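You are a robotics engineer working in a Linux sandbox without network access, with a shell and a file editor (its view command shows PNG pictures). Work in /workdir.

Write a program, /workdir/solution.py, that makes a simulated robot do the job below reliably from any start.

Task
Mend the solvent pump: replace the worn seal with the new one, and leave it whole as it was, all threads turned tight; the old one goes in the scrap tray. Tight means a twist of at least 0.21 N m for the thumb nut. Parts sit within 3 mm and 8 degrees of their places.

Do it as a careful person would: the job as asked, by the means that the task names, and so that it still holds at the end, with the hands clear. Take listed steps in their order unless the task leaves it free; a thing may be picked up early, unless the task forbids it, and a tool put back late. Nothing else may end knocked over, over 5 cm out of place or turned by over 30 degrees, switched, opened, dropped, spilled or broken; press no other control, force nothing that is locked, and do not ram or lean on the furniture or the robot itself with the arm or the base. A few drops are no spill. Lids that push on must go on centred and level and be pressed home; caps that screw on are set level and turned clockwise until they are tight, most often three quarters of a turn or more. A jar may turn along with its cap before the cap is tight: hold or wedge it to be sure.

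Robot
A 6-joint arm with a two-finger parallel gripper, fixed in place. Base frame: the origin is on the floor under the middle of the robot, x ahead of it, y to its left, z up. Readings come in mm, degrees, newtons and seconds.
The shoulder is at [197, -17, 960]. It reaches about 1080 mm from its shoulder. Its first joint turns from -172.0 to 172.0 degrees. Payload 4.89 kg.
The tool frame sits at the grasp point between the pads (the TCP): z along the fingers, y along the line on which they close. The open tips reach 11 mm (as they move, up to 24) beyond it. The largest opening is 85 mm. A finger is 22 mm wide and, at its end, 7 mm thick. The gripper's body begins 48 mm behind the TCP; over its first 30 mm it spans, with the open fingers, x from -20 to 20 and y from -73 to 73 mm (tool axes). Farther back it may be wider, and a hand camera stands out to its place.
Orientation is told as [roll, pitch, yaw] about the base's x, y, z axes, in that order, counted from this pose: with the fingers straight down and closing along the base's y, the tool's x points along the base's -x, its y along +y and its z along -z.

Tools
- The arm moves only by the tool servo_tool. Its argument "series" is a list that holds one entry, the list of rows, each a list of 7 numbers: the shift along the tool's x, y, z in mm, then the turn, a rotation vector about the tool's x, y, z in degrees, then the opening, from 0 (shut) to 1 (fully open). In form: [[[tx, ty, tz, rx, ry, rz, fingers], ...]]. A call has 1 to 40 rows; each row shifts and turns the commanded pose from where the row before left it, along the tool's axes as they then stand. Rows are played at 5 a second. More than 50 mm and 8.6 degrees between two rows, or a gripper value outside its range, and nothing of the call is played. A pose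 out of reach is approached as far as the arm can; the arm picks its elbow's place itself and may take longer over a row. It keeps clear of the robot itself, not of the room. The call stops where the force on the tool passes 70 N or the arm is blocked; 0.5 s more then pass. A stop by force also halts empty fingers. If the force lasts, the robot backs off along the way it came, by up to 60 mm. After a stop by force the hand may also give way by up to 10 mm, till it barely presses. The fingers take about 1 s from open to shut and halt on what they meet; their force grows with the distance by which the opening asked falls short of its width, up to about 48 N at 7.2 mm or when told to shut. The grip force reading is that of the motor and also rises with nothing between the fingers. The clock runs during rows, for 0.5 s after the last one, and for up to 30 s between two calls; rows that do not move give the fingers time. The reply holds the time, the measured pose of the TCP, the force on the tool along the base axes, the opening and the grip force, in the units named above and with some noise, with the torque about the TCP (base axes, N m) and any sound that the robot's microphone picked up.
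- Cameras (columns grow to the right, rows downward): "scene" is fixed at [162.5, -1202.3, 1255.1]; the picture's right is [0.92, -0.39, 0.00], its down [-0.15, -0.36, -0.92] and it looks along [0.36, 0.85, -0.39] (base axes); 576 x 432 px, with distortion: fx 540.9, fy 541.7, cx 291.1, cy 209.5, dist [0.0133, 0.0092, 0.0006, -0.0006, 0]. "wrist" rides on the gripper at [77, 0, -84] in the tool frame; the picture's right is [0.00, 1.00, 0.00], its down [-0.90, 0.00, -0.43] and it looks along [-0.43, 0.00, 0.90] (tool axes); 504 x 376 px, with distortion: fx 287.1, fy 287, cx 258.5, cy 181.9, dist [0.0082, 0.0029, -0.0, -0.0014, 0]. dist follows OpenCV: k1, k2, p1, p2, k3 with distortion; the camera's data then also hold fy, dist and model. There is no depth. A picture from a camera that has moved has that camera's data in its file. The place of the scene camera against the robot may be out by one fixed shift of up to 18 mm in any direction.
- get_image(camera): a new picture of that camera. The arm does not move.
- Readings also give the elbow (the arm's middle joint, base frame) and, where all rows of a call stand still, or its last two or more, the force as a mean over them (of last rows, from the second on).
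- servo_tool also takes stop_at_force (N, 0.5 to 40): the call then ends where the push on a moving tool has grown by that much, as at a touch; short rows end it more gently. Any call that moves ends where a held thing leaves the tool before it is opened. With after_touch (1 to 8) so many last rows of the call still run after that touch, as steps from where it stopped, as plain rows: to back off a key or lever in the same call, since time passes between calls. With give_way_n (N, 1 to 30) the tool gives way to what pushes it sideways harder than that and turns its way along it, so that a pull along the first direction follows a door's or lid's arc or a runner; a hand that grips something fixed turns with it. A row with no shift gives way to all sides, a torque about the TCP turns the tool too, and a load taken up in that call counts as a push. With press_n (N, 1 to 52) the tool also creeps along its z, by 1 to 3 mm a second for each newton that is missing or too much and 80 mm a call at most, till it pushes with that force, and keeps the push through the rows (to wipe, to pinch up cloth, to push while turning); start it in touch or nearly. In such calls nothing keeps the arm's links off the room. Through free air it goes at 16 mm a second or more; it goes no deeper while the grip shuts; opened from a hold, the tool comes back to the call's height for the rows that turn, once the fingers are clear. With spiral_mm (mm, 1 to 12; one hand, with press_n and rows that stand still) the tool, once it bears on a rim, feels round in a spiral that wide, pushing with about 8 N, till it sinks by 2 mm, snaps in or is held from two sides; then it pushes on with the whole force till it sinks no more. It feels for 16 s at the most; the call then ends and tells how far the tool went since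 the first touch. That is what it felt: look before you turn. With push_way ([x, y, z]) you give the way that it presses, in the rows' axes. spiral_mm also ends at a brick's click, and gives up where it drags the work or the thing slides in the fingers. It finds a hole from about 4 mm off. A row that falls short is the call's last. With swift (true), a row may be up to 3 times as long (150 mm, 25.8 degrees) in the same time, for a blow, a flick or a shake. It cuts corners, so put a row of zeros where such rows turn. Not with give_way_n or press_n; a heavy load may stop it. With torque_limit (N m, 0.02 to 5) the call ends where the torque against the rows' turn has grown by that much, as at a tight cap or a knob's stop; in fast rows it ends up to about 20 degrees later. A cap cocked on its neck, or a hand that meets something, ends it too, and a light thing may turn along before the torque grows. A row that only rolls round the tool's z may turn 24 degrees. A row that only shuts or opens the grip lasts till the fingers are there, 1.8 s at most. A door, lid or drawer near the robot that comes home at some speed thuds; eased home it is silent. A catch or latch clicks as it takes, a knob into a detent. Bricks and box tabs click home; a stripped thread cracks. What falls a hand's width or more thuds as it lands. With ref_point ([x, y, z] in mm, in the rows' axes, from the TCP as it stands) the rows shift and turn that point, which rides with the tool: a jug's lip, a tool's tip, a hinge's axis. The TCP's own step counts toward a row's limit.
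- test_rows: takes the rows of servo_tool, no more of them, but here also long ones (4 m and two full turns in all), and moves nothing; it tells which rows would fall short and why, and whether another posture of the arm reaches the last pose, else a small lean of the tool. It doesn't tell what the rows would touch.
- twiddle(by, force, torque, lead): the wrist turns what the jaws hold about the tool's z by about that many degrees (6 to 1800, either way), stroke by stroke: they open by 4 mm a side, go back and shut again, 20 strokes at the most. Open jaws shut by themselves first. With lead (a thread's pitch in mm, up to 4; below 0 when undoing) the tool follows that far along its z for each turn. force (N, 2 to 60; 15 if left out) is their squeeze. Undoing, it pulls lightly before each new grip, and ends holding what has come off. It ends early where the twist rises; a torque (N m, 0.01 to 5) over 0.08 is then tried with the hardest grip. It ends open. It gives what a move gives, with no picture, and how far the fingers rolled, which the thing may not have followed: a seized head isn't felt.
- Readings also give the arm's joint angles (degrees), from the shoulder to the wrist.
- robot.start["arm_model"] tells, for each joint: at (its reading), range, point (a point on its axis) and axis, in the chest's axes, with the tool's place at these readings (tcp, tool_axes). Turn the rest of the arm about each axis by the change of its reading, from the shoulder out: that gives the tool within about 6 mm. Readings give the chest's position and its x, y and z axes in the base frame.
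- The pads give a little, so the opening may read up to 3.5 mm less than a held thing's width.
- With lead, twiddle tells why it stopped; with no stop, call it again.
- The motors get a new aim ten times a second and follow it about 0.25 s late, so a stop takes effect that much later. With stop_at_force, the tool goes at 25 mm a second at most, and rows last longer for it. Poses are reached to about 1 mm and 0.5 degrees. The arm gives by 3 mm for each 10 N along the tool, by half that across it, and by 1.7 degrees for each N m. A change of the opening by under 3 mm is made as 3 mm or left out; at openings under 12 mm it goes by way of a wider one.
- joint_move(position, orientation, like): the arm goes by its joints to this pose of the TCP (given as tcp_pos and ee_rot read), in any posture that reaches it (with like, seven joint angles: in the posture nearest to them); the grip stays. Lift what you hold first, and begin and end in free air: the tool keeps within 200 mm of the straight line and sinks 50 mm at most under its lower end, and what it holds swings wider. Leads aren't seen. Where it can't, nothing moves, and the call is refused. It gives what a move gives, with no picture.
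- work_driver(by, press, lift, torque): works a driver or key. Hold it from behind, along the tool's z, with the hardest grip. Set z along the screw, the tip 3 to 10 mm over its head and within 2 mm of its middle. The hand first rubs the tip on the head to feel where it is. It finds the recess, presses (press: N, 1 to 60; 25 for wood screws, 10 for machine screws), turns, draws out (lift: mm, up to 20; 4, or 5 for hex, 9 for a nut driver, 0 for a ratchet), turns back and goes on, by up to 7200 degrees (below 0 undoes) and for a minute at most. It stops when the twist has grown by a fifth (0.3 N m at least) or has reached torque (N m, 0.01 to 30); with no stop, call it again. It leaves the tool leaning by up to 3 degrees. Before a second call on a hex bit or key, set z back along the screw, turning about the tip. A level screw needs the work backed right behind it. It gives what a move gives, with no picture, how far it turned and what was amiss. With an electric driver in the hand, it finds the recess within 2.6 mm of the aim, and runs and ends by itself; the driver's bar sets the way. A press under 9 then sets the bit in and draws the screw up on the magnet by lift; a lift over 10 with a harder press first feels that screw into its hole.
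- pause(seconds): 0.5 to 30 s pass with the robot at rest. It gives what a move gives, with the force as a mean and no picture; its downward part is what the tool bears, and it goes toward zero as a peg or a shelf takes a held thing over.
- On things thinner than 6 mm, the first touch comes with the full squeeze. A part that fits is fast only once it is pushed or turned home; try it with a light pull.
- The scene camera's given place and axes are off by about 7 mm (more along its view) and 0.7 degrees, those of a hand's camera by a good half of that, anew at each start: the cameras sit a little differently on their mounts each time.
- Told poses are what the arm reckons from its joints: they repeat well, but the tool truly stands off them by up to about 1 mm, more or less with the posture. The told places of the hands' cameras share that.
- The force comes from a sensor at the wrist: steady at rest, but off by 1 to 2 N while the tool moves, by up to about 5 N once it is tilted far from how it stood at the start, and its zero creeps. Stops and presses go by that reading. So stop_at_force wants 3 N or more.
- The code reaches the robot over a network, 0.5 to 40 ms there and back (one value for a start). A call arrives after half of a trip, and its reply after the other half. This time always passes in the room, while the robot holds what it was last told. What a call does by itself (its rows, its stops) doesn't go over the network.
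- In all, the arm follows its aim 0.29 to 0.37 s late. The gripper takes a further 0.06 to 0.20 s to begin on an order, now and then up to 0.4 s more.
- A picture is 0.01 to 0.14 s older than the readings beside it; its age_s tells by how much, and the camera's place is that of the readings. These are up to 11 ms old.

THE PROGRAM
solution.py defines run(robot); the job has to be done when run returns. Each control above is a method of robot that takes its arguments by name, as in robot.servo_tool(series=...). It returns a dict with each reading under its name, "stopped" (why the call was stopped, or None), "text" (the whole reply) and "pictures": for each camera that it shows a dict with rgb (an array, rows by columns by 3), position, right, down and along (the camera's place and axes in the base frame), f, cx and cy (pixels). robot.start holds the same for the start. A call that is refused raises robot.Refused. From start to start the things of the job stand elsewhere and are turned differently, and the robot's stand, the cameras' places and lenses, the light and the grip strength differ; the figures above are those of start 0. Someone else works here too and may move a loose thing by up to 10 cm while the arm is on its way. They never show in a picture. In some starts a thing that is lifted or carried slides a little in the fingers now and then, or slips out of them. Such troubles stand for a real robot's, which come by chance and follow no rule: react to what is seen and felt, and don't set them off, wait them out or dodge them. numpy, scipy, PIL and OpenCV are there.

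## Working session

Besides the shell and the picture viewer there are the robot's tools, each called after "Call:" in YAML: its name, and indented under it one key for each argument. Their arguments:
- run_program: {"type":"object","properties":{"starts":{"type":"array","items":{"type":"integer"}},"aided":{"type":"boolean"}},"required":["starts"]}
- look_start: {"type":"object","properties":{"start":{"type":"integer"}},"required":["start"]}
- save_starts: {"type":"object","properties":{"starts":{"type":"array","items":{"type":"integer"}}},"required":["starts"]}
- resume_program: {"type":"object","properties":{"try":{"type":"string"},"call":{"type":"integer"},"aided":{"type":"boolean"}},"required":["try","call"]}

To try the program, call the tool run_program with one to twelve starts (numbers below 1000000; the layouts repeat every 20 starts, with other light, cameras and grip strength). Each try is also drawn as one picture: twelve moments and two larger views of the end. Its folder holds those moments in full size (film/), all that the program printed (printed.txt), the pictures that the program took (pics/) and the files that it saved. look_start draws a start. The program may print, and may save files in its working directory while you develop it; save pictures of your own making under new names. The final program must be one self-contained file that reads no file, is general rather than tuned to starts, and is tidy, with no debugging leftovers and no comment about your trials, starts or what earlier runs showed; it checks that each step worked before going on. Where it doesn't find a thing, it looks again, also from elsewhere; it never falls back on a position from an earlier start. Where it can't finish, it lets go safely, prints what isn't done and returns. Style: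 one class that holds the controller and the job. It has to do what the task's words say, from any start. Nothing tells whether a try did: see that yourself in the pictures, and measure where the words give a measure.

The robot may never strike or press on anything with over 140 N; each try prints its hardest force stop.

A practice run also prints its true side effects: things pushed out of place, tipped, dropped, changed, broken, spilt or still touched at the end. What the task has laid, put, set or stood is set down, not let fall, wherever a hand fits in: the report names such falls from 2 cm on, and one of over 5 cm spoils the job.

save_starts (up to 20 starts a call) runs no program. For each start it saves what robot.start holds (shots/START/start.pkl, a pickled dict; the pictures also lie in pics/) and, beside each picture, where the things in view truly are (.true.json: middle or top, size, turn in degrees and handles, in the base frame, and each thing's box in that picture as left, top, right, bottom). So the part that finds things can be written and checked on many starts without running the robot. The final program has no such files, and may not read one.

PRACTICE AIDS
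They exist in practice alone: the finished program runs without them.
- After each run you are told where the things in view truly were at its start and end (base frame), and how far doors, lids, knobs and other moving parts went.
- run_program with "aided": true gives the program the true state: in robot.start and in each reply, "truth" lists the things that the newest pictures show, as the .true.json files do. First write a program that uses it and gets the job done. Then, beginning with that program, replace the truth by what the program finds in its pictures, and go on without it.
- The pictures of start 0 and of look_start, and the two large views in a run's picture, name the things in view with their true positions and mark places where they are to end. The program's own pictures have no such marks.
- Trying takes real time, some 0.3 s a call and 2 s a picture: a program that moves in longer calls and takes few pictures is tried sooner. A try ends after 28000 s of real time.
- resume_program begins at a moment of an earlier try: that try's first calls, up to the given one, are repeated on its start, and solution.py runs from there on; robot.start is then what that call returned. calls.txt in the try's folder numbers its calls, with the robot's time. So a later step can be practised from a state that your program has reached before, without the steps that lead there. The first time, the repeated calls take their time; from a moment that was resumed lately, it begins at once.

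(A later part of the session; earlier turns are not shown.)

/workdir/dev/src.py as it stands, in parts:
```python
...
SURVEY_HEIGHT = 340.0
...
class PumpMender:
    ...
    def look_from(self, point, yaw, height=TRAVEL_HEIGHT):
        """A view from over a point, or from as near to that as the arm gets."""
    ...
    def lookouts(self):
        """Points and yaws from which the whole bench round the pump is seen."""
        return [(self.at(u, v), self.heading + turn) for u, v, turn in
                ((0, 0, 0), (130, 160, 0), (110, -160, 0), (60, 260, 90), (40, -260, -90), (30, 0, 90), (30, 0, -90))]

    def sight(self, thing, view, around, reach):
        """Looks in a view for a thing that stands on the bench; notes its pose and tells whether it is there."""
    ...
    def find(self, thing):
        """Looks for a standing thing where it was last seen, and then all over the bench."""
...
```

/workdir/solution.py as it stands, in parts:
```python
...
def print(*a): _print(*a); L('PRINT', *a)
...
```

```bash
cd /workdir; sed -n 900,1341p dev/src.py
```

```text
            if not rough and around is not part.place:
                continue
            middle = middle_of(part, rough or part)
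            fit = self.best_fit(part, middle, 40, self.local(middle)[2] + 85, 0.5)
            if fit or (rough and rough.match > 0.6):
                note_fit(part, fit or rough)
                if box_gaps(self.tray, outline_of(part, part))[0].min() < 40:
                    self.sight(self.tray, self.look_from(self.tray.place, self.heading), self.tray.place, 130)
                return
        raise Mishap(f"the {part.name} is nowhere to be seen")

    def is_seated(self, part, leeway=0.0):
        """Whether a view from one side or another shows a part on its seat, or no more than the leeway over it."""
        seat, yaw = self.seat_of(part) + up(leeway / 2), self.yaw_on_pump(part)
        for turn in (0, -90):
            view = self.look_from(seat - 30 * hand_frame(self.heading + turn)[:, 0], self.heading + turn)
            fit = fit_part([view], part, seat, hand_frame(yaw), SEATED, 3)
            score = fit.match + likeness_of([view], part, fit)
            if score > part.seated_score and abs(fit.place[2] - seat[2]) < 3 + leeway / 2:
                return True
        return False

    def check_hold(self):
        """Sees how the held part lies in the fingers now, for it may have slid."""
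        held, hand = self.held, self.axes() @ FINGERS_DOWN
        fit = fit_part([self.look()], held.part, self.position() + hand @ held.place, hand @ held.frame, HELD, 12, hand)
        if fit.match > 0.4:
            held.place, held.frame = (fit.place - self.position()) @ hand, hand.T @ fit.frame

    # ------------------------------------------------------------ finding the pump

    def pump_guesses(self, view):
        found = candidates(view, PUMP_PROBES, range(0, 360, 4), self.above(self.pivot, 0), 1100, 80)
        return [(score, place, heading + 180 * (abs(wrap(heading - self.polar(place)[0])) > 90))
                for score, place, heading in found]

    def swing_to(self, point, yaw):
        """Goes round the robot, high up, to a point that may lie far off."""
        (start, near), (end, far) = self.polar(self.aim), self.polar(point)
        for share in np.linspace(0, 1, int(abs(end - start) // 50) + 2)[1:]:
            waypoint = self.pivot + hand_frame(start + share * (end - start)) @ (near + share * (far - near), 0, 0)
            self.travel(waypoint, yaw - (1 - share) * (end - start), SURVEY_HEIGHT)

    def find_pump(self):
        """Tries what looks like the pump in the scene picture, then all round the robot; gives a view of it."""
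        self.set_jaws(FULL_OPENING)
        guesses = [(place - hand_frame(heading) @ (40, 0, 0), heading)
                   for _, place, heading in self.pump_guesses(self.picture("scene"))[:2]]
        guesses += [(self.pivot + hand_frame(bearing) @ (560, 0, 0), bearing) for bearing in range(-100, 101, 25)]
        for point, yaw in guesses:
            if self.polar(point)[1] > 300 and self.overreach(self.above(point, SURVEY_HEIGHT)) < 0:
                self.swing_to(point, yaw)
                view = self.picture()
                for score, place, heading in self.pump_guesses(view)[:1]:
                    if score > 0.15:
                        self.origin, self.heading = place, heading
                        return view
        raise Mishap("the pump is nowhere to be seen")

    def fit_pump(self, views):
        """Fits the pump's place and heading, and with them how the camera truly sits on the hand."""
        def draw(values):
            return [drawn(remounted(view, values[3:]), PUMP_EDGES, self.above(values, 0), hand_frame(values[2]))
                    for view in views]

        slack = np.array([10, 10, 5, 4, 4, 4, 0.5, 0.5, 0.5])
        fits = []
        for depth, turn in product((0, -7, 7, -14, 14), (0, -3, 3, -6, 6)):
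            fits.append(fit_edges(draw, np.r_[self.origin[:2], self.heading + turn, 0, 0, depth, 0, 0, 0], slack, 24))
            if fits[-1][0] > 0.8:
                break
        match, values = max(fits, key=lambda fit: fit[0])
        if match < 0.65:
            raise Mishap("the close views do not match the pump")
        self.origin, self.heading, self.mount = self.above(values, 0), values[2], values[3:]

    def measure_pump(self):
        """Finds the pump, looks at it from three sides, and feels the height of a stud."""
        views = [self.find_pump()]
        for wrist in (105, 0, -105):
            self.travel(self.origin, self.wrist_angle(self.origin, wrist))
            views.append(self.picture())
        self.fit_pump(views)
        self.opening = 0.0
        stud = self.at(0, -STUD_SPAN, STUD_TOP + 24)
        self.travel(stud, self.heading)
        self.go(stud + up(12), stop_at_force=4)
        if not self.move(stud - up(15), step=1.5, stop_at_force=4):
            raise Mishap("the stud is not where it was seen")
        self.origin = self.origin + up(self.position()[2] - stud[2])
        self.rise()
        self.fit_pump(views)
        for part in self.parts:
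            if part.on_pump:
                self.note_seated(part)

    def survey(self):
        """Maps the bench and makes sure that the new seal and the tray are there."""
        views = [self.look_from(point, yaw, SURVEY_HEIGHT) for point, yaw in self.lookouts()[:3]]
        for thing in (self.new_seal, self.tray):
            if not any(self.sight(thing, view, self.origin, 520) for view in views):
                self.find(thing)

    # ------------------------------------------------------------ handling parts on the bench

    def touchdown(self, hand):
        """Where the TCP is, from a spot on the bench, when the held part or a fingertip comes down on it."""
        points = np.vstack([outline_of(self.held.part, self.held), hand_outline(self.held.gap)]) @ hand.T
        middle = hand @ middle_of(self.held.part, self.held)
        return -np.array([middle[0], middle[1], points[:, 2].min()])

    def parking_place(self):
        """A bare spot near by, well in from the bench's edge, with room for the held part and the hand,
        and the hand's yaw and lean for it."""
        part = self.held.part
        lean = righting_lean(self.held.frame)
        leans = {lean, -30 * np.sign(lean)}
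        spots = self.origin + lattice(range(10, 241, 10), range(-360, 361, 10), 0) @ self.frame().T
        spots = spots[[self.polar(spot)[1] > 330 and self.overreach(spot) < -100 for spot in spots]]
        yaws = self.heading + np.arange(0, 360, 30)
        open_hand, shapes = hand_outline(self.held.gap + JAW_PLAY), []
        for yaw in yaws:
            footprint = lattice((-part.half_length, 0, part.half_length), (0,), 0) @ hand_frame(yaw).T
            hands = [hand_frame(yaw, each) for each in leans]
            shapes.append(np.vstack([footprint] + [self.touchdown(hand) + open_hand @ hand.T for hand in hands]))
        room = self.clearance(spots[:, None, None] + np.array(shapes), part)
        room = np.minimum(room[..., :3].min(-1) - part.radius - 45 - 25 * part.tumbled, room[..., 3:].min(-1) - 20)
        way = np.linalg.norm(spots[:, None] - [self.above(self.aim, 0), self.at(130, 0)], axis=-1).mean(1)
        cost = way[:, None] - 10 * np.minimum(room, 0) + abs(wrap(yaws - heading_of(self.aim_axes))) / 3
        for spot, yaw in zip(*np.unravel_index(np.argsort(cost, axis=None), cost.shape)):
            if all(self.suits_arm(spots[spot] + up(part.hold), yaws[yaw], each) for each in leans):
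                return spots[spot], yaws[yaw], lean
        raise Mishap(f"there is no room on the bench for the {part.name}")

    def set_down(self, spot, yaw, lean):
        """Lowers the held part until it stands, and lets go. If it stands too high at a second try as well,
        it is taken to hang lower in the fingers than was thought."""
        part, hand = self.held.part, hand_frame(yaw, lean)
        standing = spot + self.touchdown(hand)
        self.travel(standing, yaw, lean=lean)
        self.go(standing + up(26), step=25)
        if not self.move(standing - up(12), step=3, stop_at_force=4):
            raise Mishap(f"nothing took the weight of the {part.name}")
        if self.position()[2] > standing[2] + 10 and not self.held.stood_high:
            self.held.stood_high = part.tumbled = True
            self.bare &= np.linalg.norm(self.map_cells() - spot, axis=-1) > 20
            raise Mishap(f"something lies where the {part.name} was to go")
        part.place, part.frame = standing + hand @ self.held.place, hand @ self.held.frame
        part.tumbled = tilt_of(part.frame) > 5 or part.tumbled
        self.release()

    def park(self):
        """Sets the held part down on the bare bench; a bar that stands on its edge is then tipped flat."""
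        part = self.held.part
        self.set_down(*self.parking_place())
        if part is self.bar and abs(part.frame[2, 1]) > 0.7:
            self.go(self.above(self.aim, FINGER_REACH + 20), step=10)
            self.move(self.aim + 24 * self.aim_axes[:, 1], step=4, stop_at_force=10)
        self.rise()

    def grasps(self, part):
        """The ways of holding a part squarely, each with a cost that grows as it is less upright or less central."""
        middle, outline = middle_of(part, part), outline_of(part, part)
        axis = part.frame[:, 0 if part.half_length else 2]
        along = axis if tilt_of(part.frame) > 5 else part.frame[:, 0]
        heading = np.degrees(np.arctan2(along[1], along[0]))
        asides = (0, -5, 5, -10, 10) + ((-25, 25, -40, 40) if part.half_length else ())
        for turn, lean in product(range(-180, 180, 10), LEANS):
            hand = hand_frame(heading + turn, lean)
            across = (outline - middle) @ hand[:, 1]
            width = np.ptp(across)
            if 0.1 < abs(axis @ hand[:, 1]) < 0.99 or width > 70 or not self.suits_arm(middle, heading + turn, lean):
                continue
            if part.half_length:
                width = part.height if abs(part.frame[:, 2] @ hand[:, 1]) > 0.7 else 2 * part.radius
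            held = hand.T @ part.frame
            askew = 0.3 * tilt_of(held) + 0.7 * tilt_of(hand_frame(0, righting_lean(held)) @ held)
            askew *= part is not self.worn_seal
            twist = turn if part is self.bar or part is self.head else wrap(heading + turn - self.yaw_on_pump(part))
            twist *= 15 if part is self.head and not part.tumbled else 1
            for aside, play in product(asides, (JAW_PLAY, JAW_PLAY / 2)):
                spot = middle + aside * (axis if part.half_length else hand[:, 0])
                corner = spot[2] - FINGER_WIDTH / 2 * abs(hand[2, 0])
                back = max(part.hold - part.middle, FINGER_REACH + (outline[:, 2].min() + 2.4 - corner) / hand[2, 2])
                cost = askew + 15 * bool(lean) + abs(twist) / 30 + abs(aside) + 2 * max(0.0, back - 20.5) ** 2
                yield SimpleNamespace(point=spot + hand @ (0, (across.min() + across.max()) / 2, back),
                                      yaw=heading + turn, lean=lean, hand=hand, width=width,
                                      opening=np.ptp(across) + play, cost=cost + JAW_PLAY - play)

    def best_grasp(self, part):
        """The cheapest grasp that leaves the hand room and is not like one that has failed."""
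        grasps = list(self.grasps(part))
        if not grasps:
            raise Mishap(f"the {part.name} lies where the hand cannot take it")
        hands = np.array([grasp.point + closing_outline(grasp.opening, grasp.width) @ grasp.hand.T for grasp in grasps])
        room = self.clearance(hands, part).min(1)
        cost = [grasp.cost for grasp in grasps] - np.clip(room, 2, 12) - 15 * np.minimum(room, 2)
        for tried in self.tried_grasps:
            cost += 40 * (np.linalg.norm(hands - tried, axis=-1).mean(1) < 12)
        self.tried_grasps.append(hands[cost.argmin()])
        grasps[cost.argmin()].room = room[cost.argmin()]
        return grasps[cost.argmin()]

    def drag_out(self, part):
        """Draws a part that lies too near something into the open, under the tips of the shut fingers."""
        middle, top = middle_of(part, part), self.local(outline_of(part, part))[:, 2].max()
        ways = circle(1, 24)
        way = ways[self.clearance(middle + ways[:, None] * [[15], [30], [45]], part).sum(1).argmax()]
        poses = [(self.above(middle + aside * way, top + FINGER_REACH), yaw)
                 for aside in (2, 7) for yaw in range(0, 360, 15) if abs(self.wrist_angle(middle, yaw)) < 150]
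        hands = np.array([point + hand_outline(0) @ hand_frame(yaw).T for point, yaw in poses])
        point, yaw = poses[self.clearance(hands, part).min(1).clip(max=4).argmax()]
        self.opening, part.tumbled = 0.0, True
        self.travel(point, yaw)
        if self.descend(point - up(6)) and self.position()[2] < point[2] + 5:
            self.move(self.position() - up(3))
            self.move(self.aim + 45 * way, step=4, stop_at_force=20)
        self.rise()

    def pick_up(self, part):
        """Takes a loose part; a standing one is looked at once more just before the fingers go down round it."""
        if part.tumbled:
            self.examine(part)
        else:
            self.find(part)
        grasp = self.best_grasp(part)
        if grasp.room < LEAST_ROOM[(len(self.tried_grasps) - 1) % len(LEAST_ROOM)]:
            self.drag_out(part)
            raise Mishap(f"the {part.name} lay too near something to be taken")
        point, yaw, back = grasp.point, grasp.yaw, grasp.hand[:, 2]
        self.opening = grasp.opening
        self.travel(point + back * (part.height + 35), yaw, lean=grasp.lean)
        if self.descend(point + back * (part.height + 35)):
            raise Mishap(f"the hand met something over the {part.name}")
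        if not part.tumbled:
            place, heading = part.place, heading_of(part.frame)
            if not self.sight(part, self.look(), place, 10):
                part.tumbled = len(self.tried_grasps) > 2
                raise Mishap(f"the {part.name} is no longer where it was")
            point, yaw = point + part.place - place, yaw + heading_of(part.frame) - heading
        self.go(point + back * (part.height + 12), yaw, stop_at_force=6)
        if self.move(point, step=5, stop_at_force=6) and np.linalg.norm(self.position() - point) > 5:
            raise Mishap(f"the fingers met something on their way to the {part.name}")
        self.grip(part, grasp.width)
        self.tried_grasps = []
        part.tumbled = tilt_of(self.held.frame) > 5 or abs(self.held.place[0]) > 14

    def take(self, part):
        """Gets a part into the hand, from its seat or from wherever it lies."""
        if part.tumbled and self.is_seated(part, THREAD_LENGTH if part.side else 0.0):
            self.note_seated(part)
        if part.on_pump:
            self.pull_off(part)
        else:
            self.pick_up(part)

    def take_upright(self, part):
        """Takes a part; a tumbled one is laid down anew, each time more upright, until it stands."""
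        for _ in range(ATTEMPTS):
            self.take(part)
            if not part.tumbled:
                return
            self.park()
        raise Mishap(f"the {part.name} will not stand upright")

    # ------------------------------------------------------------ taking the pump apart

    def stroke(self, nut, height, angle, squeeze, pull=0.0, **options):
        """Lets go of a nut, winds the wrist back, grips it again at a height and turns it; tells if it was stopped."""
        self.opening = 2 * nut.radius + 12
        rows = [self.row(), self.row((self.seat_of(nut) + up(height) - self.aim) @ self.aim_axes)]
        self.servo(rows + self.roll_rows(-np.sign(angle) * STROKE / 2 - self.now["joint angles"][-1]) + [self.row()])
        self.opening = 2 * nut.radius - squeeze
        rows = [self.row()] + self.roll_rows(angle, PITCH) + [self.row(up(-pull)), self.row()]
        stopped = self.servo(rows, **options)
        self.check_grip(nut, 2 * nut.radius - 0.5)
        return stopped

    def unscrew(self, nut):
        """Turns a nut anticlockwise, stroke by stroke, until it follows a light pull."""
        resting = self.now["force"][2]
        for count in range(12):
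            height = nut.hold + min(THREAD_LENGTH, count * PITCH * STROKE / 360)
            self.stroke(nut, height, -STROKE, nut.squeeze, pull=4.0)
            if self.position()[2] - self.seat_of(nut)[2] - height > 3.5 and resting - self.now["force"][2] < 4.5:
                nut.place = self.position() - up(nut.hold)
                return
            self.servo([self.row(up(4.0))])
        raise Mishap(f"the {nut.name} does not come off its stud")

    def reach_for(self, part, yaw):
        """Brings the open fingers down round a part that sits on the pump."""
        point = self.seat_of(part) + up(part.hold)
        self.rise()
        self.opening = 2 * part.radius + JAW_PLAY
        self.travel(point, yaw)
        self.go(point + up(min(part.height, 30) + 14))
        self.go(point, step=5, stop_at_force=6)

    def pull_off(self, part):
        self.reach_for(part, self.yaw_on_pump(part))
        if part.side:
            self.unscrew(part)
        self.grip(part, 2 * part.radius)

    def take_off(self, part):
        """Moves a part from the pump to the bench; one that has had a fall is left to be examined there once more."""
        fallen = part.tumbled
        self.look_from(self.at(40, 0), self.heading, SURVEY_HEIGHT)
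        self.take(part)
        self.park()
        part.tumbled = part.tumbled or fallen

    def in_tray(self, seal):
        """Whether a view from one side or another shows the seal inside the tray."""
        for turn in (0, -90):
            view = self.look_from(self.tray.place, self.heading + turn, TRAVEL_HEIGHT + 30)
            if self.sight(self.tray, view, self.tray.place, 130):
                floor = self.tray.place + lattice(range(-44, 45, 2), range(-30, 31, 2), 10) @ self.tray.frame.T
                disc = np.vstack([circle(radius, 12) for radius in (7, 10)])
                covered = sample(view.colours[seal.colour], project(view, floor[:, None] + disc)).mean(1)
                if covered.max() > 0.5:
                    seal.place = floor[covered.argmax()] - up(6)
                    return True
        return False

    def scrap(self, seal):
        if seal.tumbled and self.in_tray(seal):
            return
        self.find(self.tray)
        self.take(seal)
        bearing = self.polar(self.tray.place)[0]
        lean = np.degrees(np.arcsin(np.clip(self.overreach(self.above(self.tray.place)) / WRIST_LENGTH, 0, 0.5)))
        self.set_down(self.tray.place + up(4), bearing if lean else self.heading, lean)
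        seal.tumbled = True
        if not self.in_tray(seal):
            raise Mishap(f"the {seal.name} is not in the tray")

    # ------------------------------------------------------------ putting it together

    def insert(self, seat):
        """Lowers the held part on to its seat, feeling round for the hole wherever it catches."""
        part = self.held.part
        yaw = self.yaw_on_pump(part)
        home = seat - hand_frame(yaw) @ self.held.place
        self.travel(home, yaw)
        self.go(home + up(self.origin[2] + part.entry + 10 - seat[2]), yaw, step=20)
        felt = home.copy()
        for _ in range(4):
            if np.linalg.norm(felt - home) > 6 or not self.move(felt - up(10), yaw, step=2, stop_at_force=5):
                break
            if self.position()[2] < home[2] + 7:
                return
            self.servo([self.row()] * 3, press_n=8, spiral_mm=4)
            felt[:2] = self.position()[:2]
        part.tumbled = True
        raise Mishap(f"the {part.name} does not go on")

    def run_down(self, nut):
        """Turns a nut that rests on its thread clockwise until it meets the bar."""
        for count in range(12):
            height = nut.hold + max(0.0, THREAD_LENGTH - count * PITCH * STROKE / 360)
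            if self.stroke(nut, height, STROKE, RUNNING_SQUEEZE, torque_limit=0.15):
                self.set_jaws(2 * nut.radius + JAW_PLAY)
                return
        raise Mishap(f"the {nut.name} does not run down its thread")

    def put_on(self, part):
        self.take_upright(part)
        self.insert(self.seat_of(part) + up(THREAD_LENGTH if part.side else 0))
        self.note_seated(part)
        self.release()
        if part.side:
            self.run_down(part)
        if not self.is_seated(part):
            part.on_pump, part.tumbled = False, True
            raise Mishap(f"the {part.name} does not sit right")

    def tighten(self, nut):
        """With the hardest grip, turns a nut on in small steps until it holds against the twist."""
        self.reach_for(nut, self.wrist_angle(self.seat_of(nut), -60))
        resting, tight_steps = self.now["wrist_torque"][2], 0
        self.set_jaws(12)
        self.check_grip(nut, 2 * nut.radius - 0.5)
        for _ in range(60):
            self.servo(self.roll_rows(3.0) + [self.row()])
            tight_steps += self.now["wrist_torque"][2] - resting > TIGHT
            if tight_steps == 3:
                self.set_jaws(2 * nut.radius + JAW_PLAY)
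                return
        raise Mishap(f"the {nut.name} does not get tight")

    # ------------------------------------------------------------ the job

    def recover(self):
        """Gets back to an empty hand, clear of everything."""
        if self.held:
            self.check_hold()
            self.park()
        elif self.aim[2] < self.origin[2] + TRAVEL_HEIGHT - 3:
            if self.opening < self.now["finger_gap"] - 2:
                self.set_jaws(self.now["finger_gap"] + JAW_PLAY)
            self.rise()

    def let_go(self):
        """As a last resort, lowers a held part until it rests on whatever is under it, and opens the fingers."""
        if self.held:
            self.move(self.above(self.aim, FINGER_REACH), step=4, stop_at_force=4)
            self.release()

    def withdraw(self):
        self.travel(self.aim, heading_of(self.aim_axes), SURVEY_HEIGHT)

    def persist(self, action, *things):
        """Tries a step until it works, clearing up after each mishap; tells whether it did."""
        for _ in range(ATTEMPTS):
            try:
                self.recover()
                action(*things)
                return True
            except (Mishap, self.robot.Refused, ValueError) as mishap:
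                print(f"Setback: {mishap}.")
        return False

    def mend(self):
        steps = [("find the pump", self.measure_pump), ("find the new seal and the scrap tray", self.survey)]
        steps += [(f"take off the {part.name}", self.take_off, part) for part in (*self.nuts, self.bar, self.head)]
        steps += [("put the worn seal in the scrap tray", self.scrap, self.worn_seal)]
        steps += [(f"put on the {part.name}", self.put_on, part)
                  for part in (self.new_seal, self.head, self.bar, *self.nuts)]
        steps += [(f"tighten the {nut.name}", self.tighten, nut) for nut in self.nuts]
        while steps and self.persist(*steps[0][1:]):
            steps.pop(0)
        if not self.persist(self.withdraw):
            with suppress(Mishap, self.robot.Refused):
                self.let_go()
                self.withdraw()
        print("Not done: " + "; ".join(step[0] for step in steps) + "." if steps else "The pump is mended.")


def run(robot):
    PumpMender(robot).mend()
```

```bash
cd /workdir; cat dev/aid.py; cat dev/lg.sh; cat dev/lab3.py
```

```text
# ======================= dev harness (not part of the final program)
import json, traceback
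_log = open('log.txt', 'w')
_meta = open('meta.jsonl', 'w')
_fits = open('fits.jsonl', 'w')
def L(*a): _log.write(' '.join(map(str, a)) + '\n'); _log.flush()
def r1(x): return np.round(np.array(x, float), 1).tolist()
NAMES = ('thumb nut', 'clamp bar', 'pump head', 'new seal', 'worn seal', 'scrap tray')
class Proxy:
    def __init__(s, robot): s._r = robot; s.n = 0; s.start = robot.start; s.Refused = robot.Refused; s.truth = []; s.job = None; s.pics = []
    def __getattr__(s, name):
        def call(**k):
            r = getattr(s._r, name)(**k); s.n += 1
            if name == 'get_image':
                s.truth = [t for t in r.get('truth', []) if t['name'] in NAMES]
                j = s.job; s.pics.append((s.n, s.truth))
                _meta.write(json.dumps(dict(n=s.n, cam=k['camera'], mount=list(j.mount), origin=list(j.origin), heading=float(j.heading), held=j.held and j.held.part.name,
                    tcp=j.now['tcp_pos'], rot=j.now['ee_rot'], gap=j.now['finger_gap'], step=j.step, truth=s.truth)) + '\n'); _meta.flush()
                L(f'#{s.n} PIC', ' '.join(f"{t['name'].replace(' ','_')}{[int(c) for c in t['centre']]}y{t['yaw']:.0f}t{t['tilt']}" for t in s.truth))
            else:
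                o = {a: b for a, b in k.items() if a != 'series'}
                L(f'#{s.n}', name[:5], len(k['series'][0]) if 'series' in k else '', o or '', 't', r['time_s'], r['tcp_pos'], r['ee_rot'], 'j6', r['joint angles'][-1], 'F', r.get('mean force', r['force']), 'Tz', r['wrist_torque'][2], 'gap', r['finger_gap'], r['grasp_force'], (r['stopped'] or '')[:110],
                  *[l for l in r['text'].splitlines() if any(w in l.lower() for w in ('sound', 'thud', 'click', 'crack', 'microphone', 'spiral', 'sank'))][:2])
            return r
        return call
class Dev(PumpMender):
    step = ''
    def persist(self, action, *things):
        self.step = action.__name__ + ' ' + ' '.join(t.name for t in things); L('=====', self.step)
        return super().persist(action, *things)
    def fit_pump(self, views):
        super().fit_pump(views); L('PUMP', r1(self.origin), round(self.heading, 2), np.round(self.mount, 2))
    def sight(self, part, view, around, reach):
        ok = super().sight(part, view, around, reach)
        T = [np.array(t['centre'][:2]) for t in self.robot.truth if t['name'] in part.name]
        e = min((part.place[:2] - t for t in T), key=np.linalg.norm) if ok and T else None
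        L('SIGHT', part.name, 'reach', reach, ok, r1(part.place) if ok else '', round(heading_of(part.frame), 1), 'err', r1(e) if e is not None else None)
        return ok
    def check_hold(self):
        o = self.held.place; super().check_hold(); L('HELD', self.held.part.name, r1(self.held.place), 'was', r1(o))
    def go(self, point, yaw=None, step=40.0, poses=None, **k):
        if poses: L('CARRY', self.held.part.name, 'to', [int(c) for c in self.local(point)], [int(p[2] - self.origin[2] + self.held.place[2]) for p, _ in poses])
        return super().go(point, yaw, step, poses, **k)
    def best_grasp(self, part):
        g = super().best_grasp(part); L('GRASP', part.name, 'off', r1((g.point - middle_of(part, part)) @ g.hand), 'yaw', round(g.yaw), 'lean', g.lean, 'w', r1(g.width), 'cost', r1(g.cost),
            'room', r1(self.clearance(g.point + hand_outline(g.opening) @ g.hand.T, part).min())); return g
    def drag_out(self, part):
        L('DRAG', part.name, r1(self.local(part.place))); super().drag_out(part)
    def parking_place(self):
        g = super().parking_place(); L('PARK', self.held.part.name, r1(self.local(g[0])), round(g[1]), g[2]); return g
    def is_seated(self, part, *a):
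        ok = super().is_seated(part, *a); L('SEATED', part.name, ok); return ok
    def in_tray(self, part):
        ok = super().in_tray(part); L('INTRAY', ok); return ok
    def best_fit(self, part, around, reach, height, least):
        n0, prior = len(self.robot.pics), part.frame.tolist()
        f = super().best_fit(part, around, reach, height, least)
        P = self.robot.pics[n0:]
        T = [t for _, tr in P[::-1] for t in tr if t['name'] in part.name]
        if part.side:
            other = [o for o in self.nuts if o is not part][0]
            T = [t for t in T if np.linalg.norm(np.array(t['centre']) - middle_of(other, other)) > 9]
        t = T[0] if T else None
        err = r1(np.linalg.norm(f.place + f.frame @ up(31 if 'head' in part.name else part.height / 2) - t['centre'])) if f and t else None
        L('FIT', part.name, 'reach', reach, f and ('R' if f.slack == LYING else 'f', r1(self.local(f.place)), 'tilt', round(tilt_of(f.frame)), 'match', round(float(f.match), 2)), 'true tilt', t and t['tilt'], 'err', err)
        _fits.write(json.dumps(dict(name=part.name, pics=[n for n, _ in P], around=list(around), reach=reach, height=height, t=t, prior=prior,
            state={p.name: (list(p.place), p.frame.tolist(), getattr(p, 'on_pump')) for p in (*self.parts, self.tray)})) + '\n'); _fits.flush()
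        return f
_print = print
def print(*a): _print(*a); L('PRINT', *a)
def run(robot):
    p = Proxy(robot); job = Dev(p); p.job = job
    try: job.mend()
    except Exception: L(traceback.format_exc()); raise
    L('END t', job.now['time_s'])
#!/bin/bash
# lg.sh run [from-pattern]: the decisions of a run
sed -n "/${2:-=====}/,\$p" /workdir/runs/$1/log.txt | grep -E "^(=====|PRINT|TOSS|FIT|GRASP|PARK|SEATED|INTRAY|HELD|DRAG|SIGHT.*False|END|Trace)" | cut -c1-150

class Lab(Dev):
    """Practice only: lets parts go at random moments of ordinary carries, so that the recovery gets exercised."""
    rng = None; count = 0
    def servo(self, rows, **options):
        if self.rng is None:
            self.rng = np.random.default_rng(int(self.robot.start['pictures']['wrist']['rgb'].astype(int).sum()))
        moving = len(rows) > 5
        if self.held and moving and not options and not self.lean and self.count < 6 and self.rng.random() < min(0.5, 0.022 * len(rows)):
            self.count += 1
            k = self.rng.integers(0, len(rows) - 2); held, self.held = self.held, None
            super().servo(rows[:k] + [r[:6] + [(held.gap + 8) / 85] for r in rows[k:k + 3]])
            self.opening = held.gap + 8
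            part = held.part
            part.on_pump, part.tumbled, part.place = False, True, self.above(self.position(), 0)
            L('TOSS', part.name, r1(self.local(self.position())))
            raise Mishap('let go for practice')
        return super().servo(rows, **options)
Dev = Lab
```

```bash
cd /workdir; cp dev/src.py dev/src_v8b.py
python - <<'E'
s=open('dev/src.py').read()
old='''        """Maps the bench and makes sure that the new seal and the tray are there."""
        views = [self.look_from(point, yaw, SURVEY_HEIGHT) for point, yaw in self.lookouts()[:3]]
        for thing in (self.new_seal, self.tray):
            if not any(self.sight(thing, view, self.origin, 520) for view in views):
                self.find(thing)
'''
new='''        """Maps the bench and finds the new seal and the tray; as these views may cut it off, the tray gets its own."""
        views = [self.look_from(point, yaw, SURVEY_HEIGHT) for point, yaw in self.lookouts()[:3]]
        for thing in (self.new_seal, self.tray):
            if not any(self.sight(thing, view, self.origin, 520) for view in views) or thing is self.tray:
                self.find(thing)
'''
assert old in s
open('dev/src.py','w').write(s.replace(old,new))
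E
awk 'length>120' dev/src.py; python -m pyflakes dev/src.py 2>&1 | head; cat dev/src.py dev/aid.py > solution.py; python -c "import ast;ast.parse(open('solution.py').read())"
```

```text
python3.13: No module named pyflakes
```

Call:
run_program:
  starts: [460,461,462,463,468,475]
  aided: true

```text
start 460: the program ran to its end; ended at 738 s after 300 calls; force stops 0; side effects: none; picture: runs/029_start460/film.png
truly, at the start (base frame, mm): new seal middle [492.0, -202.0, 746.0], turned -154.0 degrees; pump head middle [515.0, -400.0, 831.0], turned -90.0 degrees; clamp bar middle [515.0, -400.0, 846.0], turned -90.0 degrees; thumb nut middle [515.0, -353.0, 860.0], turned -90.0 degrees; thumb nut middle [515.0, -447.0, 860.0], turned -90.0 degrees; pump leaflet middle [771.0, -374.0, 873.0], turned -95.0 degrees
truly, at the end (base frame, mm): pump head middle [515.0, -399.0, 831.0], turned -90.0 degrees; clamp bar middle [515.0, -400.0, 846.0], turned -90.0 degrees; thumb nut middle [515.0, -353.0, 860.0], turned 49.0 degrees; thumb nut middle [515.0, -447.0, 860.0], turned 13.0 degrees; worn seal middle [624.0, -679.0, 750.0], turned -50.0 degrees; scrap top [624.0, -678.0, 744.0], turned -101.0 degrees; pump leaflet middle [771.0, -374.0, 873.0], turned -95.0 degrees
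Setback: the fingers did not close on the pump head.
The pump is mended.

start 461: the program ran to its end; ended at 636 s after 273 calls; force stops 0; side effects: none; picture: runs/029_start461/film.png
truly, at the start (base frame, mm): new seal middle [614.0, -217.0, 746.0], turned 68.0 degrees; pump head middle [515.0, -350.0, 831.0], turned -90.0 degrees; clamp bar middle [515.0, -350.0, 846.0], turned -90.0 degrees; thumb nut middle [515.0, -303.0, 860.0], turned -90.0 degrees; thumb nut middle [515.0, -397.0, 860.0], turned -90.0 degrees; scrap top [593.0, -647.0, 744.0], turned -94.0 degrees; pump leaflet middle [788.0, -312.0, 873.0], turned -99.0 degrees
truly, at the end (base frame, mm): pump head middle [515.0, -350.0, 831.0], turned -89.0 degrees; clamp bar middle [514.0, -350.0, 846.0], turned -90.0 degrees; thumb nut middle [515.0, -303.0, 860.0], turned 45.0 degrees; thumb nut middle [515.0, -397.0, 860.0], turned 15.0 degrees; worn seal middle [593.0, -647.0, 750.0], turned 0.0 degrees; scrap top [593.0, -647.0, 744.0], turned -94.0 degrees; pump leaflet middle [788.0, -312.0, 873.0], turned -99.0 degrees
The pump is mended.

start 462: the program ran to its end; ended at 635 s after 270 calls; force stops 0; side effects: none; picture: runs/029_start462/film.png
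truly, at the start (base frame, mm): new seal middle [448.0, -232.0, 746.0], turned -41.0 degrees; pump head middle [515.0, -450.0, 831.0], turned -90.0 degrees; clamp bar middle [515.0, -450.0, 846.0], turned -90.0 degrees; thumb nut middle [515.0, -403.0, 860.0], turned -90.0 degrees; thumb nut middle [515.0, -497.0, 860.0], turned -90.0 degrees; scrap top [738.0, -694.0, 744.0], turned -79.0 degrees; pump leaflet middle [759.0, -356.0, 873.0], turned -77.0 degrees
truly, at the end (base frame, mm): pump head middle [516.0, -450.0, 831.0], turned -90.0 degrees; clamp bar middle [515.0, -450.0, 846.0], turned -90.0 degrees; thumb nut middle [515.0, -403.0, 860.0], turned 48.0 degrees; thumb nut middle [515.0, -497.0, 860.0], turned 14.0 degrees; worn seal middle [737.0, -694.0, 750.0], turned -46.0 degrees; scrap top [738.0, -694.0, 744.0], turned -79.0 degrees; pump leaflet middle [759.0, -356.0, 873.0], turned -77.0 degrees
The pump is mended.

start 463: the program ran to its end; ended at 647 s after 272 calls; force stops 0; side effects: none; picture: runs/029_start463/film.png
truly, at the start (base frame, mm): new seal middle [204.0, 779.0, 746.0], turned 86.0 degrees; pump head middle [187.0, 682.0, 831.0], turned -45.0 degrees; clamp bar middle [187.0, 682.0, 846.0], turned -45.0 degrees; thumb nut middle [154.0, 716.0, 860.0], turned -45.0 degrees; thumb nut middle [221.0, 649.0, 860.0], turned -45.0 degrees; scrap top [374.0, 507.0, 744.0], turned -67.0 degrees
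truly, at the end (base frame, mm): pump head middle [187.0, 683.0, 831.0], turned -45.0 degrees; clamp bar middle [188.0, 683.0, 846.0], turned -45.0 degrees; thumb nut middle [154.0, 716.0, 860.0], turned 66.0 degrees; thumb nut middle [221.0, 649.0, 860.0], turned 48.0 degrees; worn seal middle [374.0, 507.0, 750.0], turned -135.0 degrees; pump leaflet middle [472.0, 902.0, 873.0], turned -64.0 degrees
The pump is mended.

start 468: the program ran to its end; ended at 613 s after 270 calls; force stops 0; side effects: none; picture: runs/029_start468/film.png
truly, at the start (base frame, mm): new seal middle [686.0, -66.0, 746.0], turned -109.0 degrees; pump head middle [565.0, -350.0, 831.0], turned -90.0 degrees; clamp bar middle [565.0, -350.0, 846.0], turned -90.0 degrees; thumb nut middle [565.0, -303.0, 860.0], turned -90.0 degrees; thumb nut middle [565.0, -397.0, 860.0], turned -90.0 degrees; scrap top [622.0, -590.0, 744.0], turned -123.0 degrees
truly, at the end (base frame, mm): pump head middle [565.0, -350.0, 831.0], turned -89.0 degrees; clamp bar middle [565.0, -349.0, 846.0], turned -90.0 degrees; thumb nut middle [565.0, -303.0, 860.0], turned 62.0 degrees; thumb nut middle [565.0, -397.0, 860.0], turned 42.0 degrees; worn seal middle [621.0, -590.0, 750.0], turned 0.0 degrees; scrap top [622.0, -590.0, 744.0], turned -123.0 degrees; scrap tray middle [622.0, -590.0, 752.0], turned -123.0 degrees
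The pump is mended.

start 475: the program ran to its end; ended at 809 s after 349 calls; force stops 0; side effects: none; picture: runs/029_start475/film.png
truly, at the start (base frame, mm): new seal middle [619.0, -129.0, 746.0], turned -29.0 degrees; pump head middle [465.0, -250.0, 831.0], turned -90.0 degrees; clamp bar middle [465.0, -250.0, 846.0], turned -90.0 degrees; thumb nut middle [465.0, -203.0, 860.0], turned -90.0 degrees; thumb nut middle [465.0, -297.0, 860.0], turned -90.0 degrees; scrap top [550.0, -403.0, 744.0], turned -94.0 degrees; scrap tray middle [550.0, -403.0, 752.0], turned -94.0 degrees; pump leaflet middle [778.0, -265.0, 873.0], turned -95.0 degrees
truly, at the end (base frame, mm): pump head middle [465.0, -250.0, 831.0], turned -86.0 degrees; clamp bar middle [465.0, -250.0, 846.0], turned -90.0 degrees; thumb nut middle [465.0, -203.0, 860.0], turned -60.0 degrees; thumb nut middle [465.0, -297.0, 860.0], turned 47.0 degrees; worn seal middle [550.0, -404.0, 750.0], turned 0.0 degrees; scrap top [550.0, -403.0, 744.0], turned -94.0 degrees; scrap tray middle [550.0, -403.0, 752.0], turned -94.0 degrees; pump leaflet middle [781.0, -266.0, 873.0], turned -95.0 degrees
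Setback: the left thumb nut slipped out of the fingers.
Setback: the clamp bar slipped out of the fingers.
The pump is mended.
```

```bash
cd /workdir; grep -n -B14 -A4 "PRINT Setback" runs/029_start460/log.txt | cut -c1-230; echo; bash dev/lg.sh 029_start475
```

```text
171-#141 PIC new_seal[515, -400, 806]y-154t0 pump_head[524, -600, 771]y-90t0 clamp_bar[576, -150, 746]y-30t0 thumb_nut[585, -260, 747]y77t0 thumb_nut[584, -540, 747]y47t0 worn_seal[624, -679, 750]y-50t0 scrap_tray[624, -678, 752]y
172-SEATED new seal True
173-===== put_on pump head
174-#142 servo 7  t 346.5 [524.2, -599.4, 934.4] [0.4, -0.2, -0.2] j6 -62.3 F [0.6, 0.3, -0.5] Tz 0.01 gap 84.8 0.0 
175-#143 PIC new_seal[515, -400, 806]y-154t0 pump_head[524, -600, 771]y-90t0 clamp_bar[576, -150, 746]y-30t0 thumb_nut[585, -260, 747]y77t0 thumb_nut[584, -540, 747]y47t0 worn_seal[624, -679, 750]y-50t0 scrap_tray[624, -678, 752]y
176-SIGHT pump head reach 130 True [524.0, -599.4, 740.5] -90.1 err [-0.0, 0.6]
177-GRASP pump head off [0.0, 0.0, 20.0] yaw -90 lean 0 w 44.0 cost 0.0 room 26.2
178-#144 servo 13  t 350.3 [523.2, -599.7, 934.6] [0.4, 0.1, -90.3] j6 27.6 F [0.2, -0.1, -0.1] Tz -0.01 gap 58.0 0.1 
179-#145 servo 3  t 351.6 [523.0, -599.1, 854.9] [0.4, 0.1, -90.3] j6 27.6 F [0.5, 0.0, -0.3] Tz 0.01 gap 58.0 0.1 
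180-#146 PIC new_seal[515, -400, 806]y-154t0 pump_head[520, -595, 771]y-90t0 clamp_bar[576, -150, 746]y-30t0 thumb_nut[585, -260, 747]y77t0 thumb_nut[584, -540, 747]y47t0 worn_seal[624, -679, 750]y-50t0 scrap_tray[624, -678, 752]y
181-SIGHT pump head reach 10 True [522.5, -597.0, 740.5] -90.1 err [2.5, -2.0]
182-#147 servo 2 {'stop_at_force': 6} t 353.5 [522.1, -596.6, 832.3] [0.4, 0.1, -90.3] j6 27.7 F [0.2, -0.2, 0.4] Tz 0.02 gap 58.0 0.1 
183-#148 servo 12 {'stop_at_force': 6} t 356.6 [522.2, -596.9, 780.3] [0.4, 0.1, -90.3] j6 27.7 F [0.1, 0.1, 0.0] Tz 0.02 gap 58.0 0.1 
184-#149 servo 1  t 358.1 [522.2, -596.8, 780.3] [0.4, 0.1, -90.3] j6 27.7 F [0.21, 0.05, -0.02] Tz 0.01 gap 36.0 0.2 
185:PRINT Setback: the fingers did not close on the pump head.
186-#150 servo 5  t 359.8 [522.0, -596.6, 935.3] [0.4, 0.1, -90.3] j6 27.7 F [0.2, -0.2, -0.6] Tz 0.0 gap 36.0 0.1 
187-#151 servo 13  t 363.1 [485.4, -399.7, 936.3] [0.3, -0.1, 0.0] j6 -56.6 F [0.5, -0.7, -0.2] Tz 0.01 gap 84.8 0.0 
188-#152 PIC new_seal[515, -400, 806]y-154t0 pump_head[473, -539, 771]y-90t0 clamp_bar[576, -150, 746]y-30t0 thumb_nut[585, -260, 747]y77t0 thumb_nut[584, -540, 747]y47t0 worn_seal[624, -679, 750]y-50t0 scrap_tray[624, -678, 752]y
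189-#153 servo 13  t 366.5 [515.3, -369.9, 936.2] [0.1, -0.1, -90.1] j6 37.8 F [-0.1, -0.3, 0.0] Tz 0.01 gap 84.8 0.0 

===== measure_pump 
===== survey 
===== take_off right thumb nut
PARK right thumb nut [70.0, 140.0, 0.0] 480 0
===== take_off left thumb nut
PARK left thumb nut [170.0, 40.0, 0.0] 420 0
PRINT Setback: the left thumb nut slipped out of the fingers.
SEATED left thumb nut False
FIT left thumb nut reach 220 ('f', [210.6, 5.3, 2.7], 'tilt', 24, 'match', 0.9) true tilt 18 err 1.1
FIT left thumb nut reach 40 ('f', [211.1, 7.8, 2.2], 'tilt', 21, 'match', 0.83) true tilt 18 err 1.2
GRASP left thumb nut off [0.0, 0.0, 17.0] yaw -11 lean 0 w 27.4 cost 11.1 room 7.1
PARK left thumb nut [90.0, 240.0, 0.0] 690 -15
===== take_off clamp bar
PARK clamp bar [190.0, 240.0, 0.0] 600 0
PRINT Setback: the clamp bar slipped out of the fingers.
SEATED clamp bar True
PARK clamp bar [190.0, 240.0, 0.0] 600 0
===== take_off pump head
PARK pump head [10.0, 210.0, 0.0] 630 0
===== scrap worn seal
INTRAY True
===== put_on new seal
GRASP new seal off [0.0, -0.0, 20.0] yaw -90 lean 0 w 24.0 cost 0.0 room 22.5
SEATED new seal True
===== put_on pump head
GRASP pump head off [0.0, 0.0, 20.0] yaw -90 lean 0 w 44.0 cost 0.0 room 29.6
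SEATED pump head True
===== put_on clamp bar
SEATED clamp bar False
FIT clamp bar reach 220 ('R', [190.8, 240.1, -0.0], 'tilt', 0, 'match', 1.0) true tilt 0 err 0.5
FIT clamp bar reach 40 ('R', [190.8, 240.1, -0.0], 'tilt', 0, 'match', 0.99) true tilt 0 err 0.4
GRASP clamp bar off [-0.0, -0.0, 20.0] yaw -120 lean 0 w 28.0 cost 0.0 room 26.3
SEATED clamp bar True
===== put_on right thumb nut
GRASP right thumb nut off [-0.0, -0.0, 17.0] yaw -4 lean 0 w 27.4 cost 0.1 room 15.8
SEATED right thumb nut True
===== put_on left thumb nut
SEATED left thumb nut False
FIT left thumb nut reach 220 ('R', [90.2, 239.9, -0.0], 'tilt', 0, 'match', 0.94) true tilt 0 err 0.6
FIT left thumb nut reach 40 ('R', [90.4, 240.1, -0.0], 'tilt', 0, 'match', 0.97) true tilt 0 err 0.8
GRASP left thumb nut off [-0.0, 0.0, 17.0] yaw -3 lean 0 w 27.4 cost 0.1 room 76.9
SEATED left thumb nut True
===== tighten right thumb nut
===== tighten left thumb nut
===== withdraw 
PRINT The pump is mended.
END t 808.8
```

View /workdir/runs/029_start475/film.png

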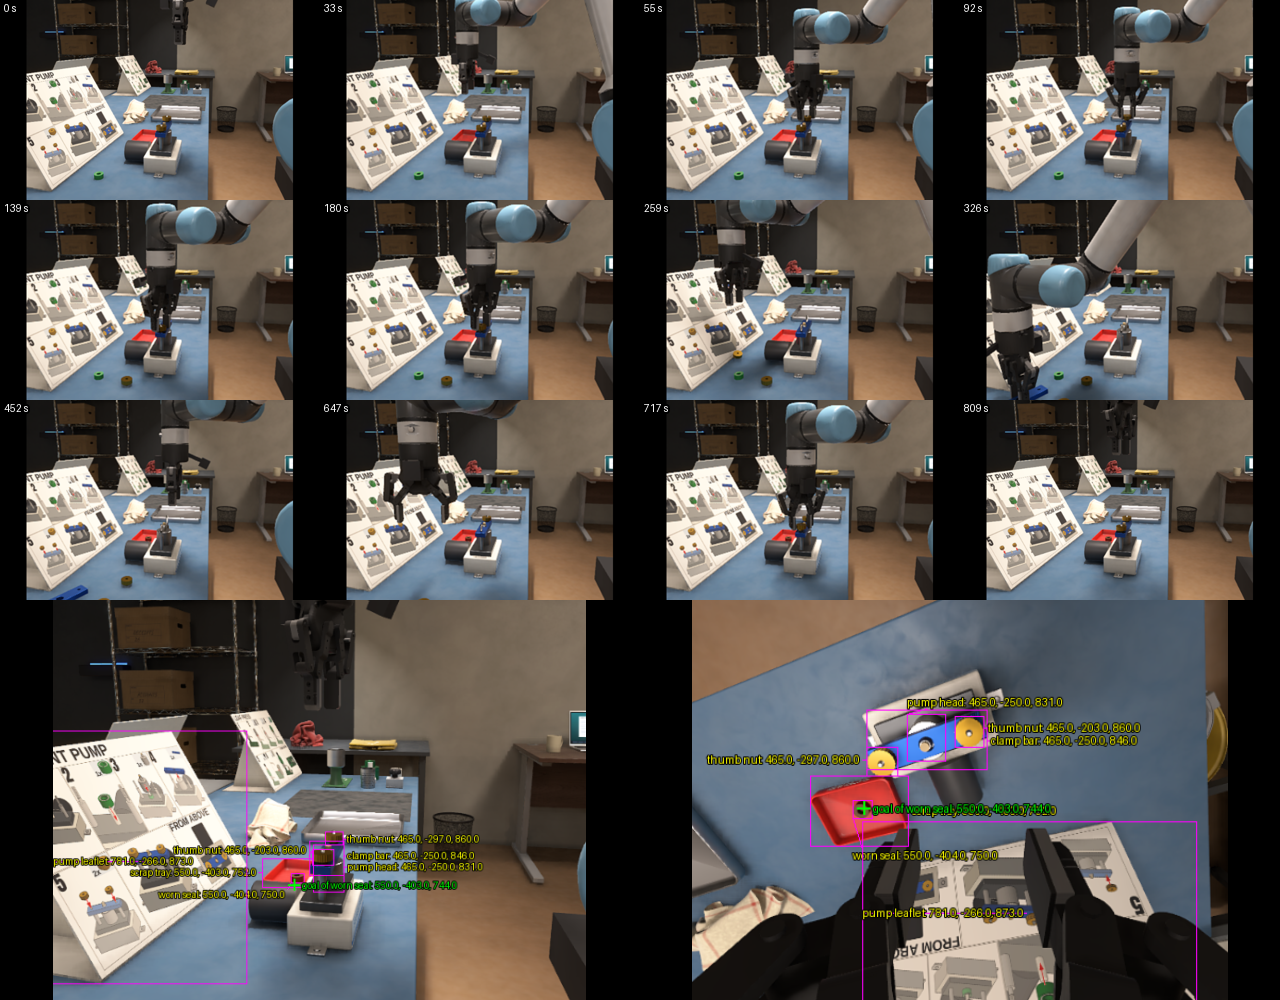

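```bash
cd /workdir; cp dev/src.py dev/src_v9.py; cp dev/src.py solution.py
python - <<'E'
import ast,re,collections
s=open('solution.py').read(); t=ast.parse(s)
names=[]
for n in ast.walk(t):
    if isinstance(n,(ast.FunctionDef,ast.ClassDef)): names.append(n.name)
for n in t.body:
    if isinstance(n,ast.Assign):
        for x in n.targets:
            if isinstance(x,ast.Name): names.append(x.id)
    if isinstance(n,(ast.Import,ast.ImportFrom)):
        names+= [a.asname or a.name for a in n.names]
print('unused top-level:',[n for n in names if len(re.findall(r'\b'+n+r'\b',s))<2])
for f in ast.walk(t):
    if isinstance(f,ast.FunctionDef):
        st={n.id for n in ast.walk(f) if isinstance(n,ast.Name) and isinstance(n.ctx,ast.Store)}|{a.arg for a in f.args.args}
        ld={n.id for n in ast.walk(f) if isinstance(n,ast.Name) and isinstance(n.ctx,ast.Load)}
        u=st-ld-{'_','self'}
        if u: print(f.name,u)
E
grep -n -i -E "truth|open\(|trial\b.*run|start [0-9]" solution.py | head
```

```text
unused top-level: ['__init__']
```

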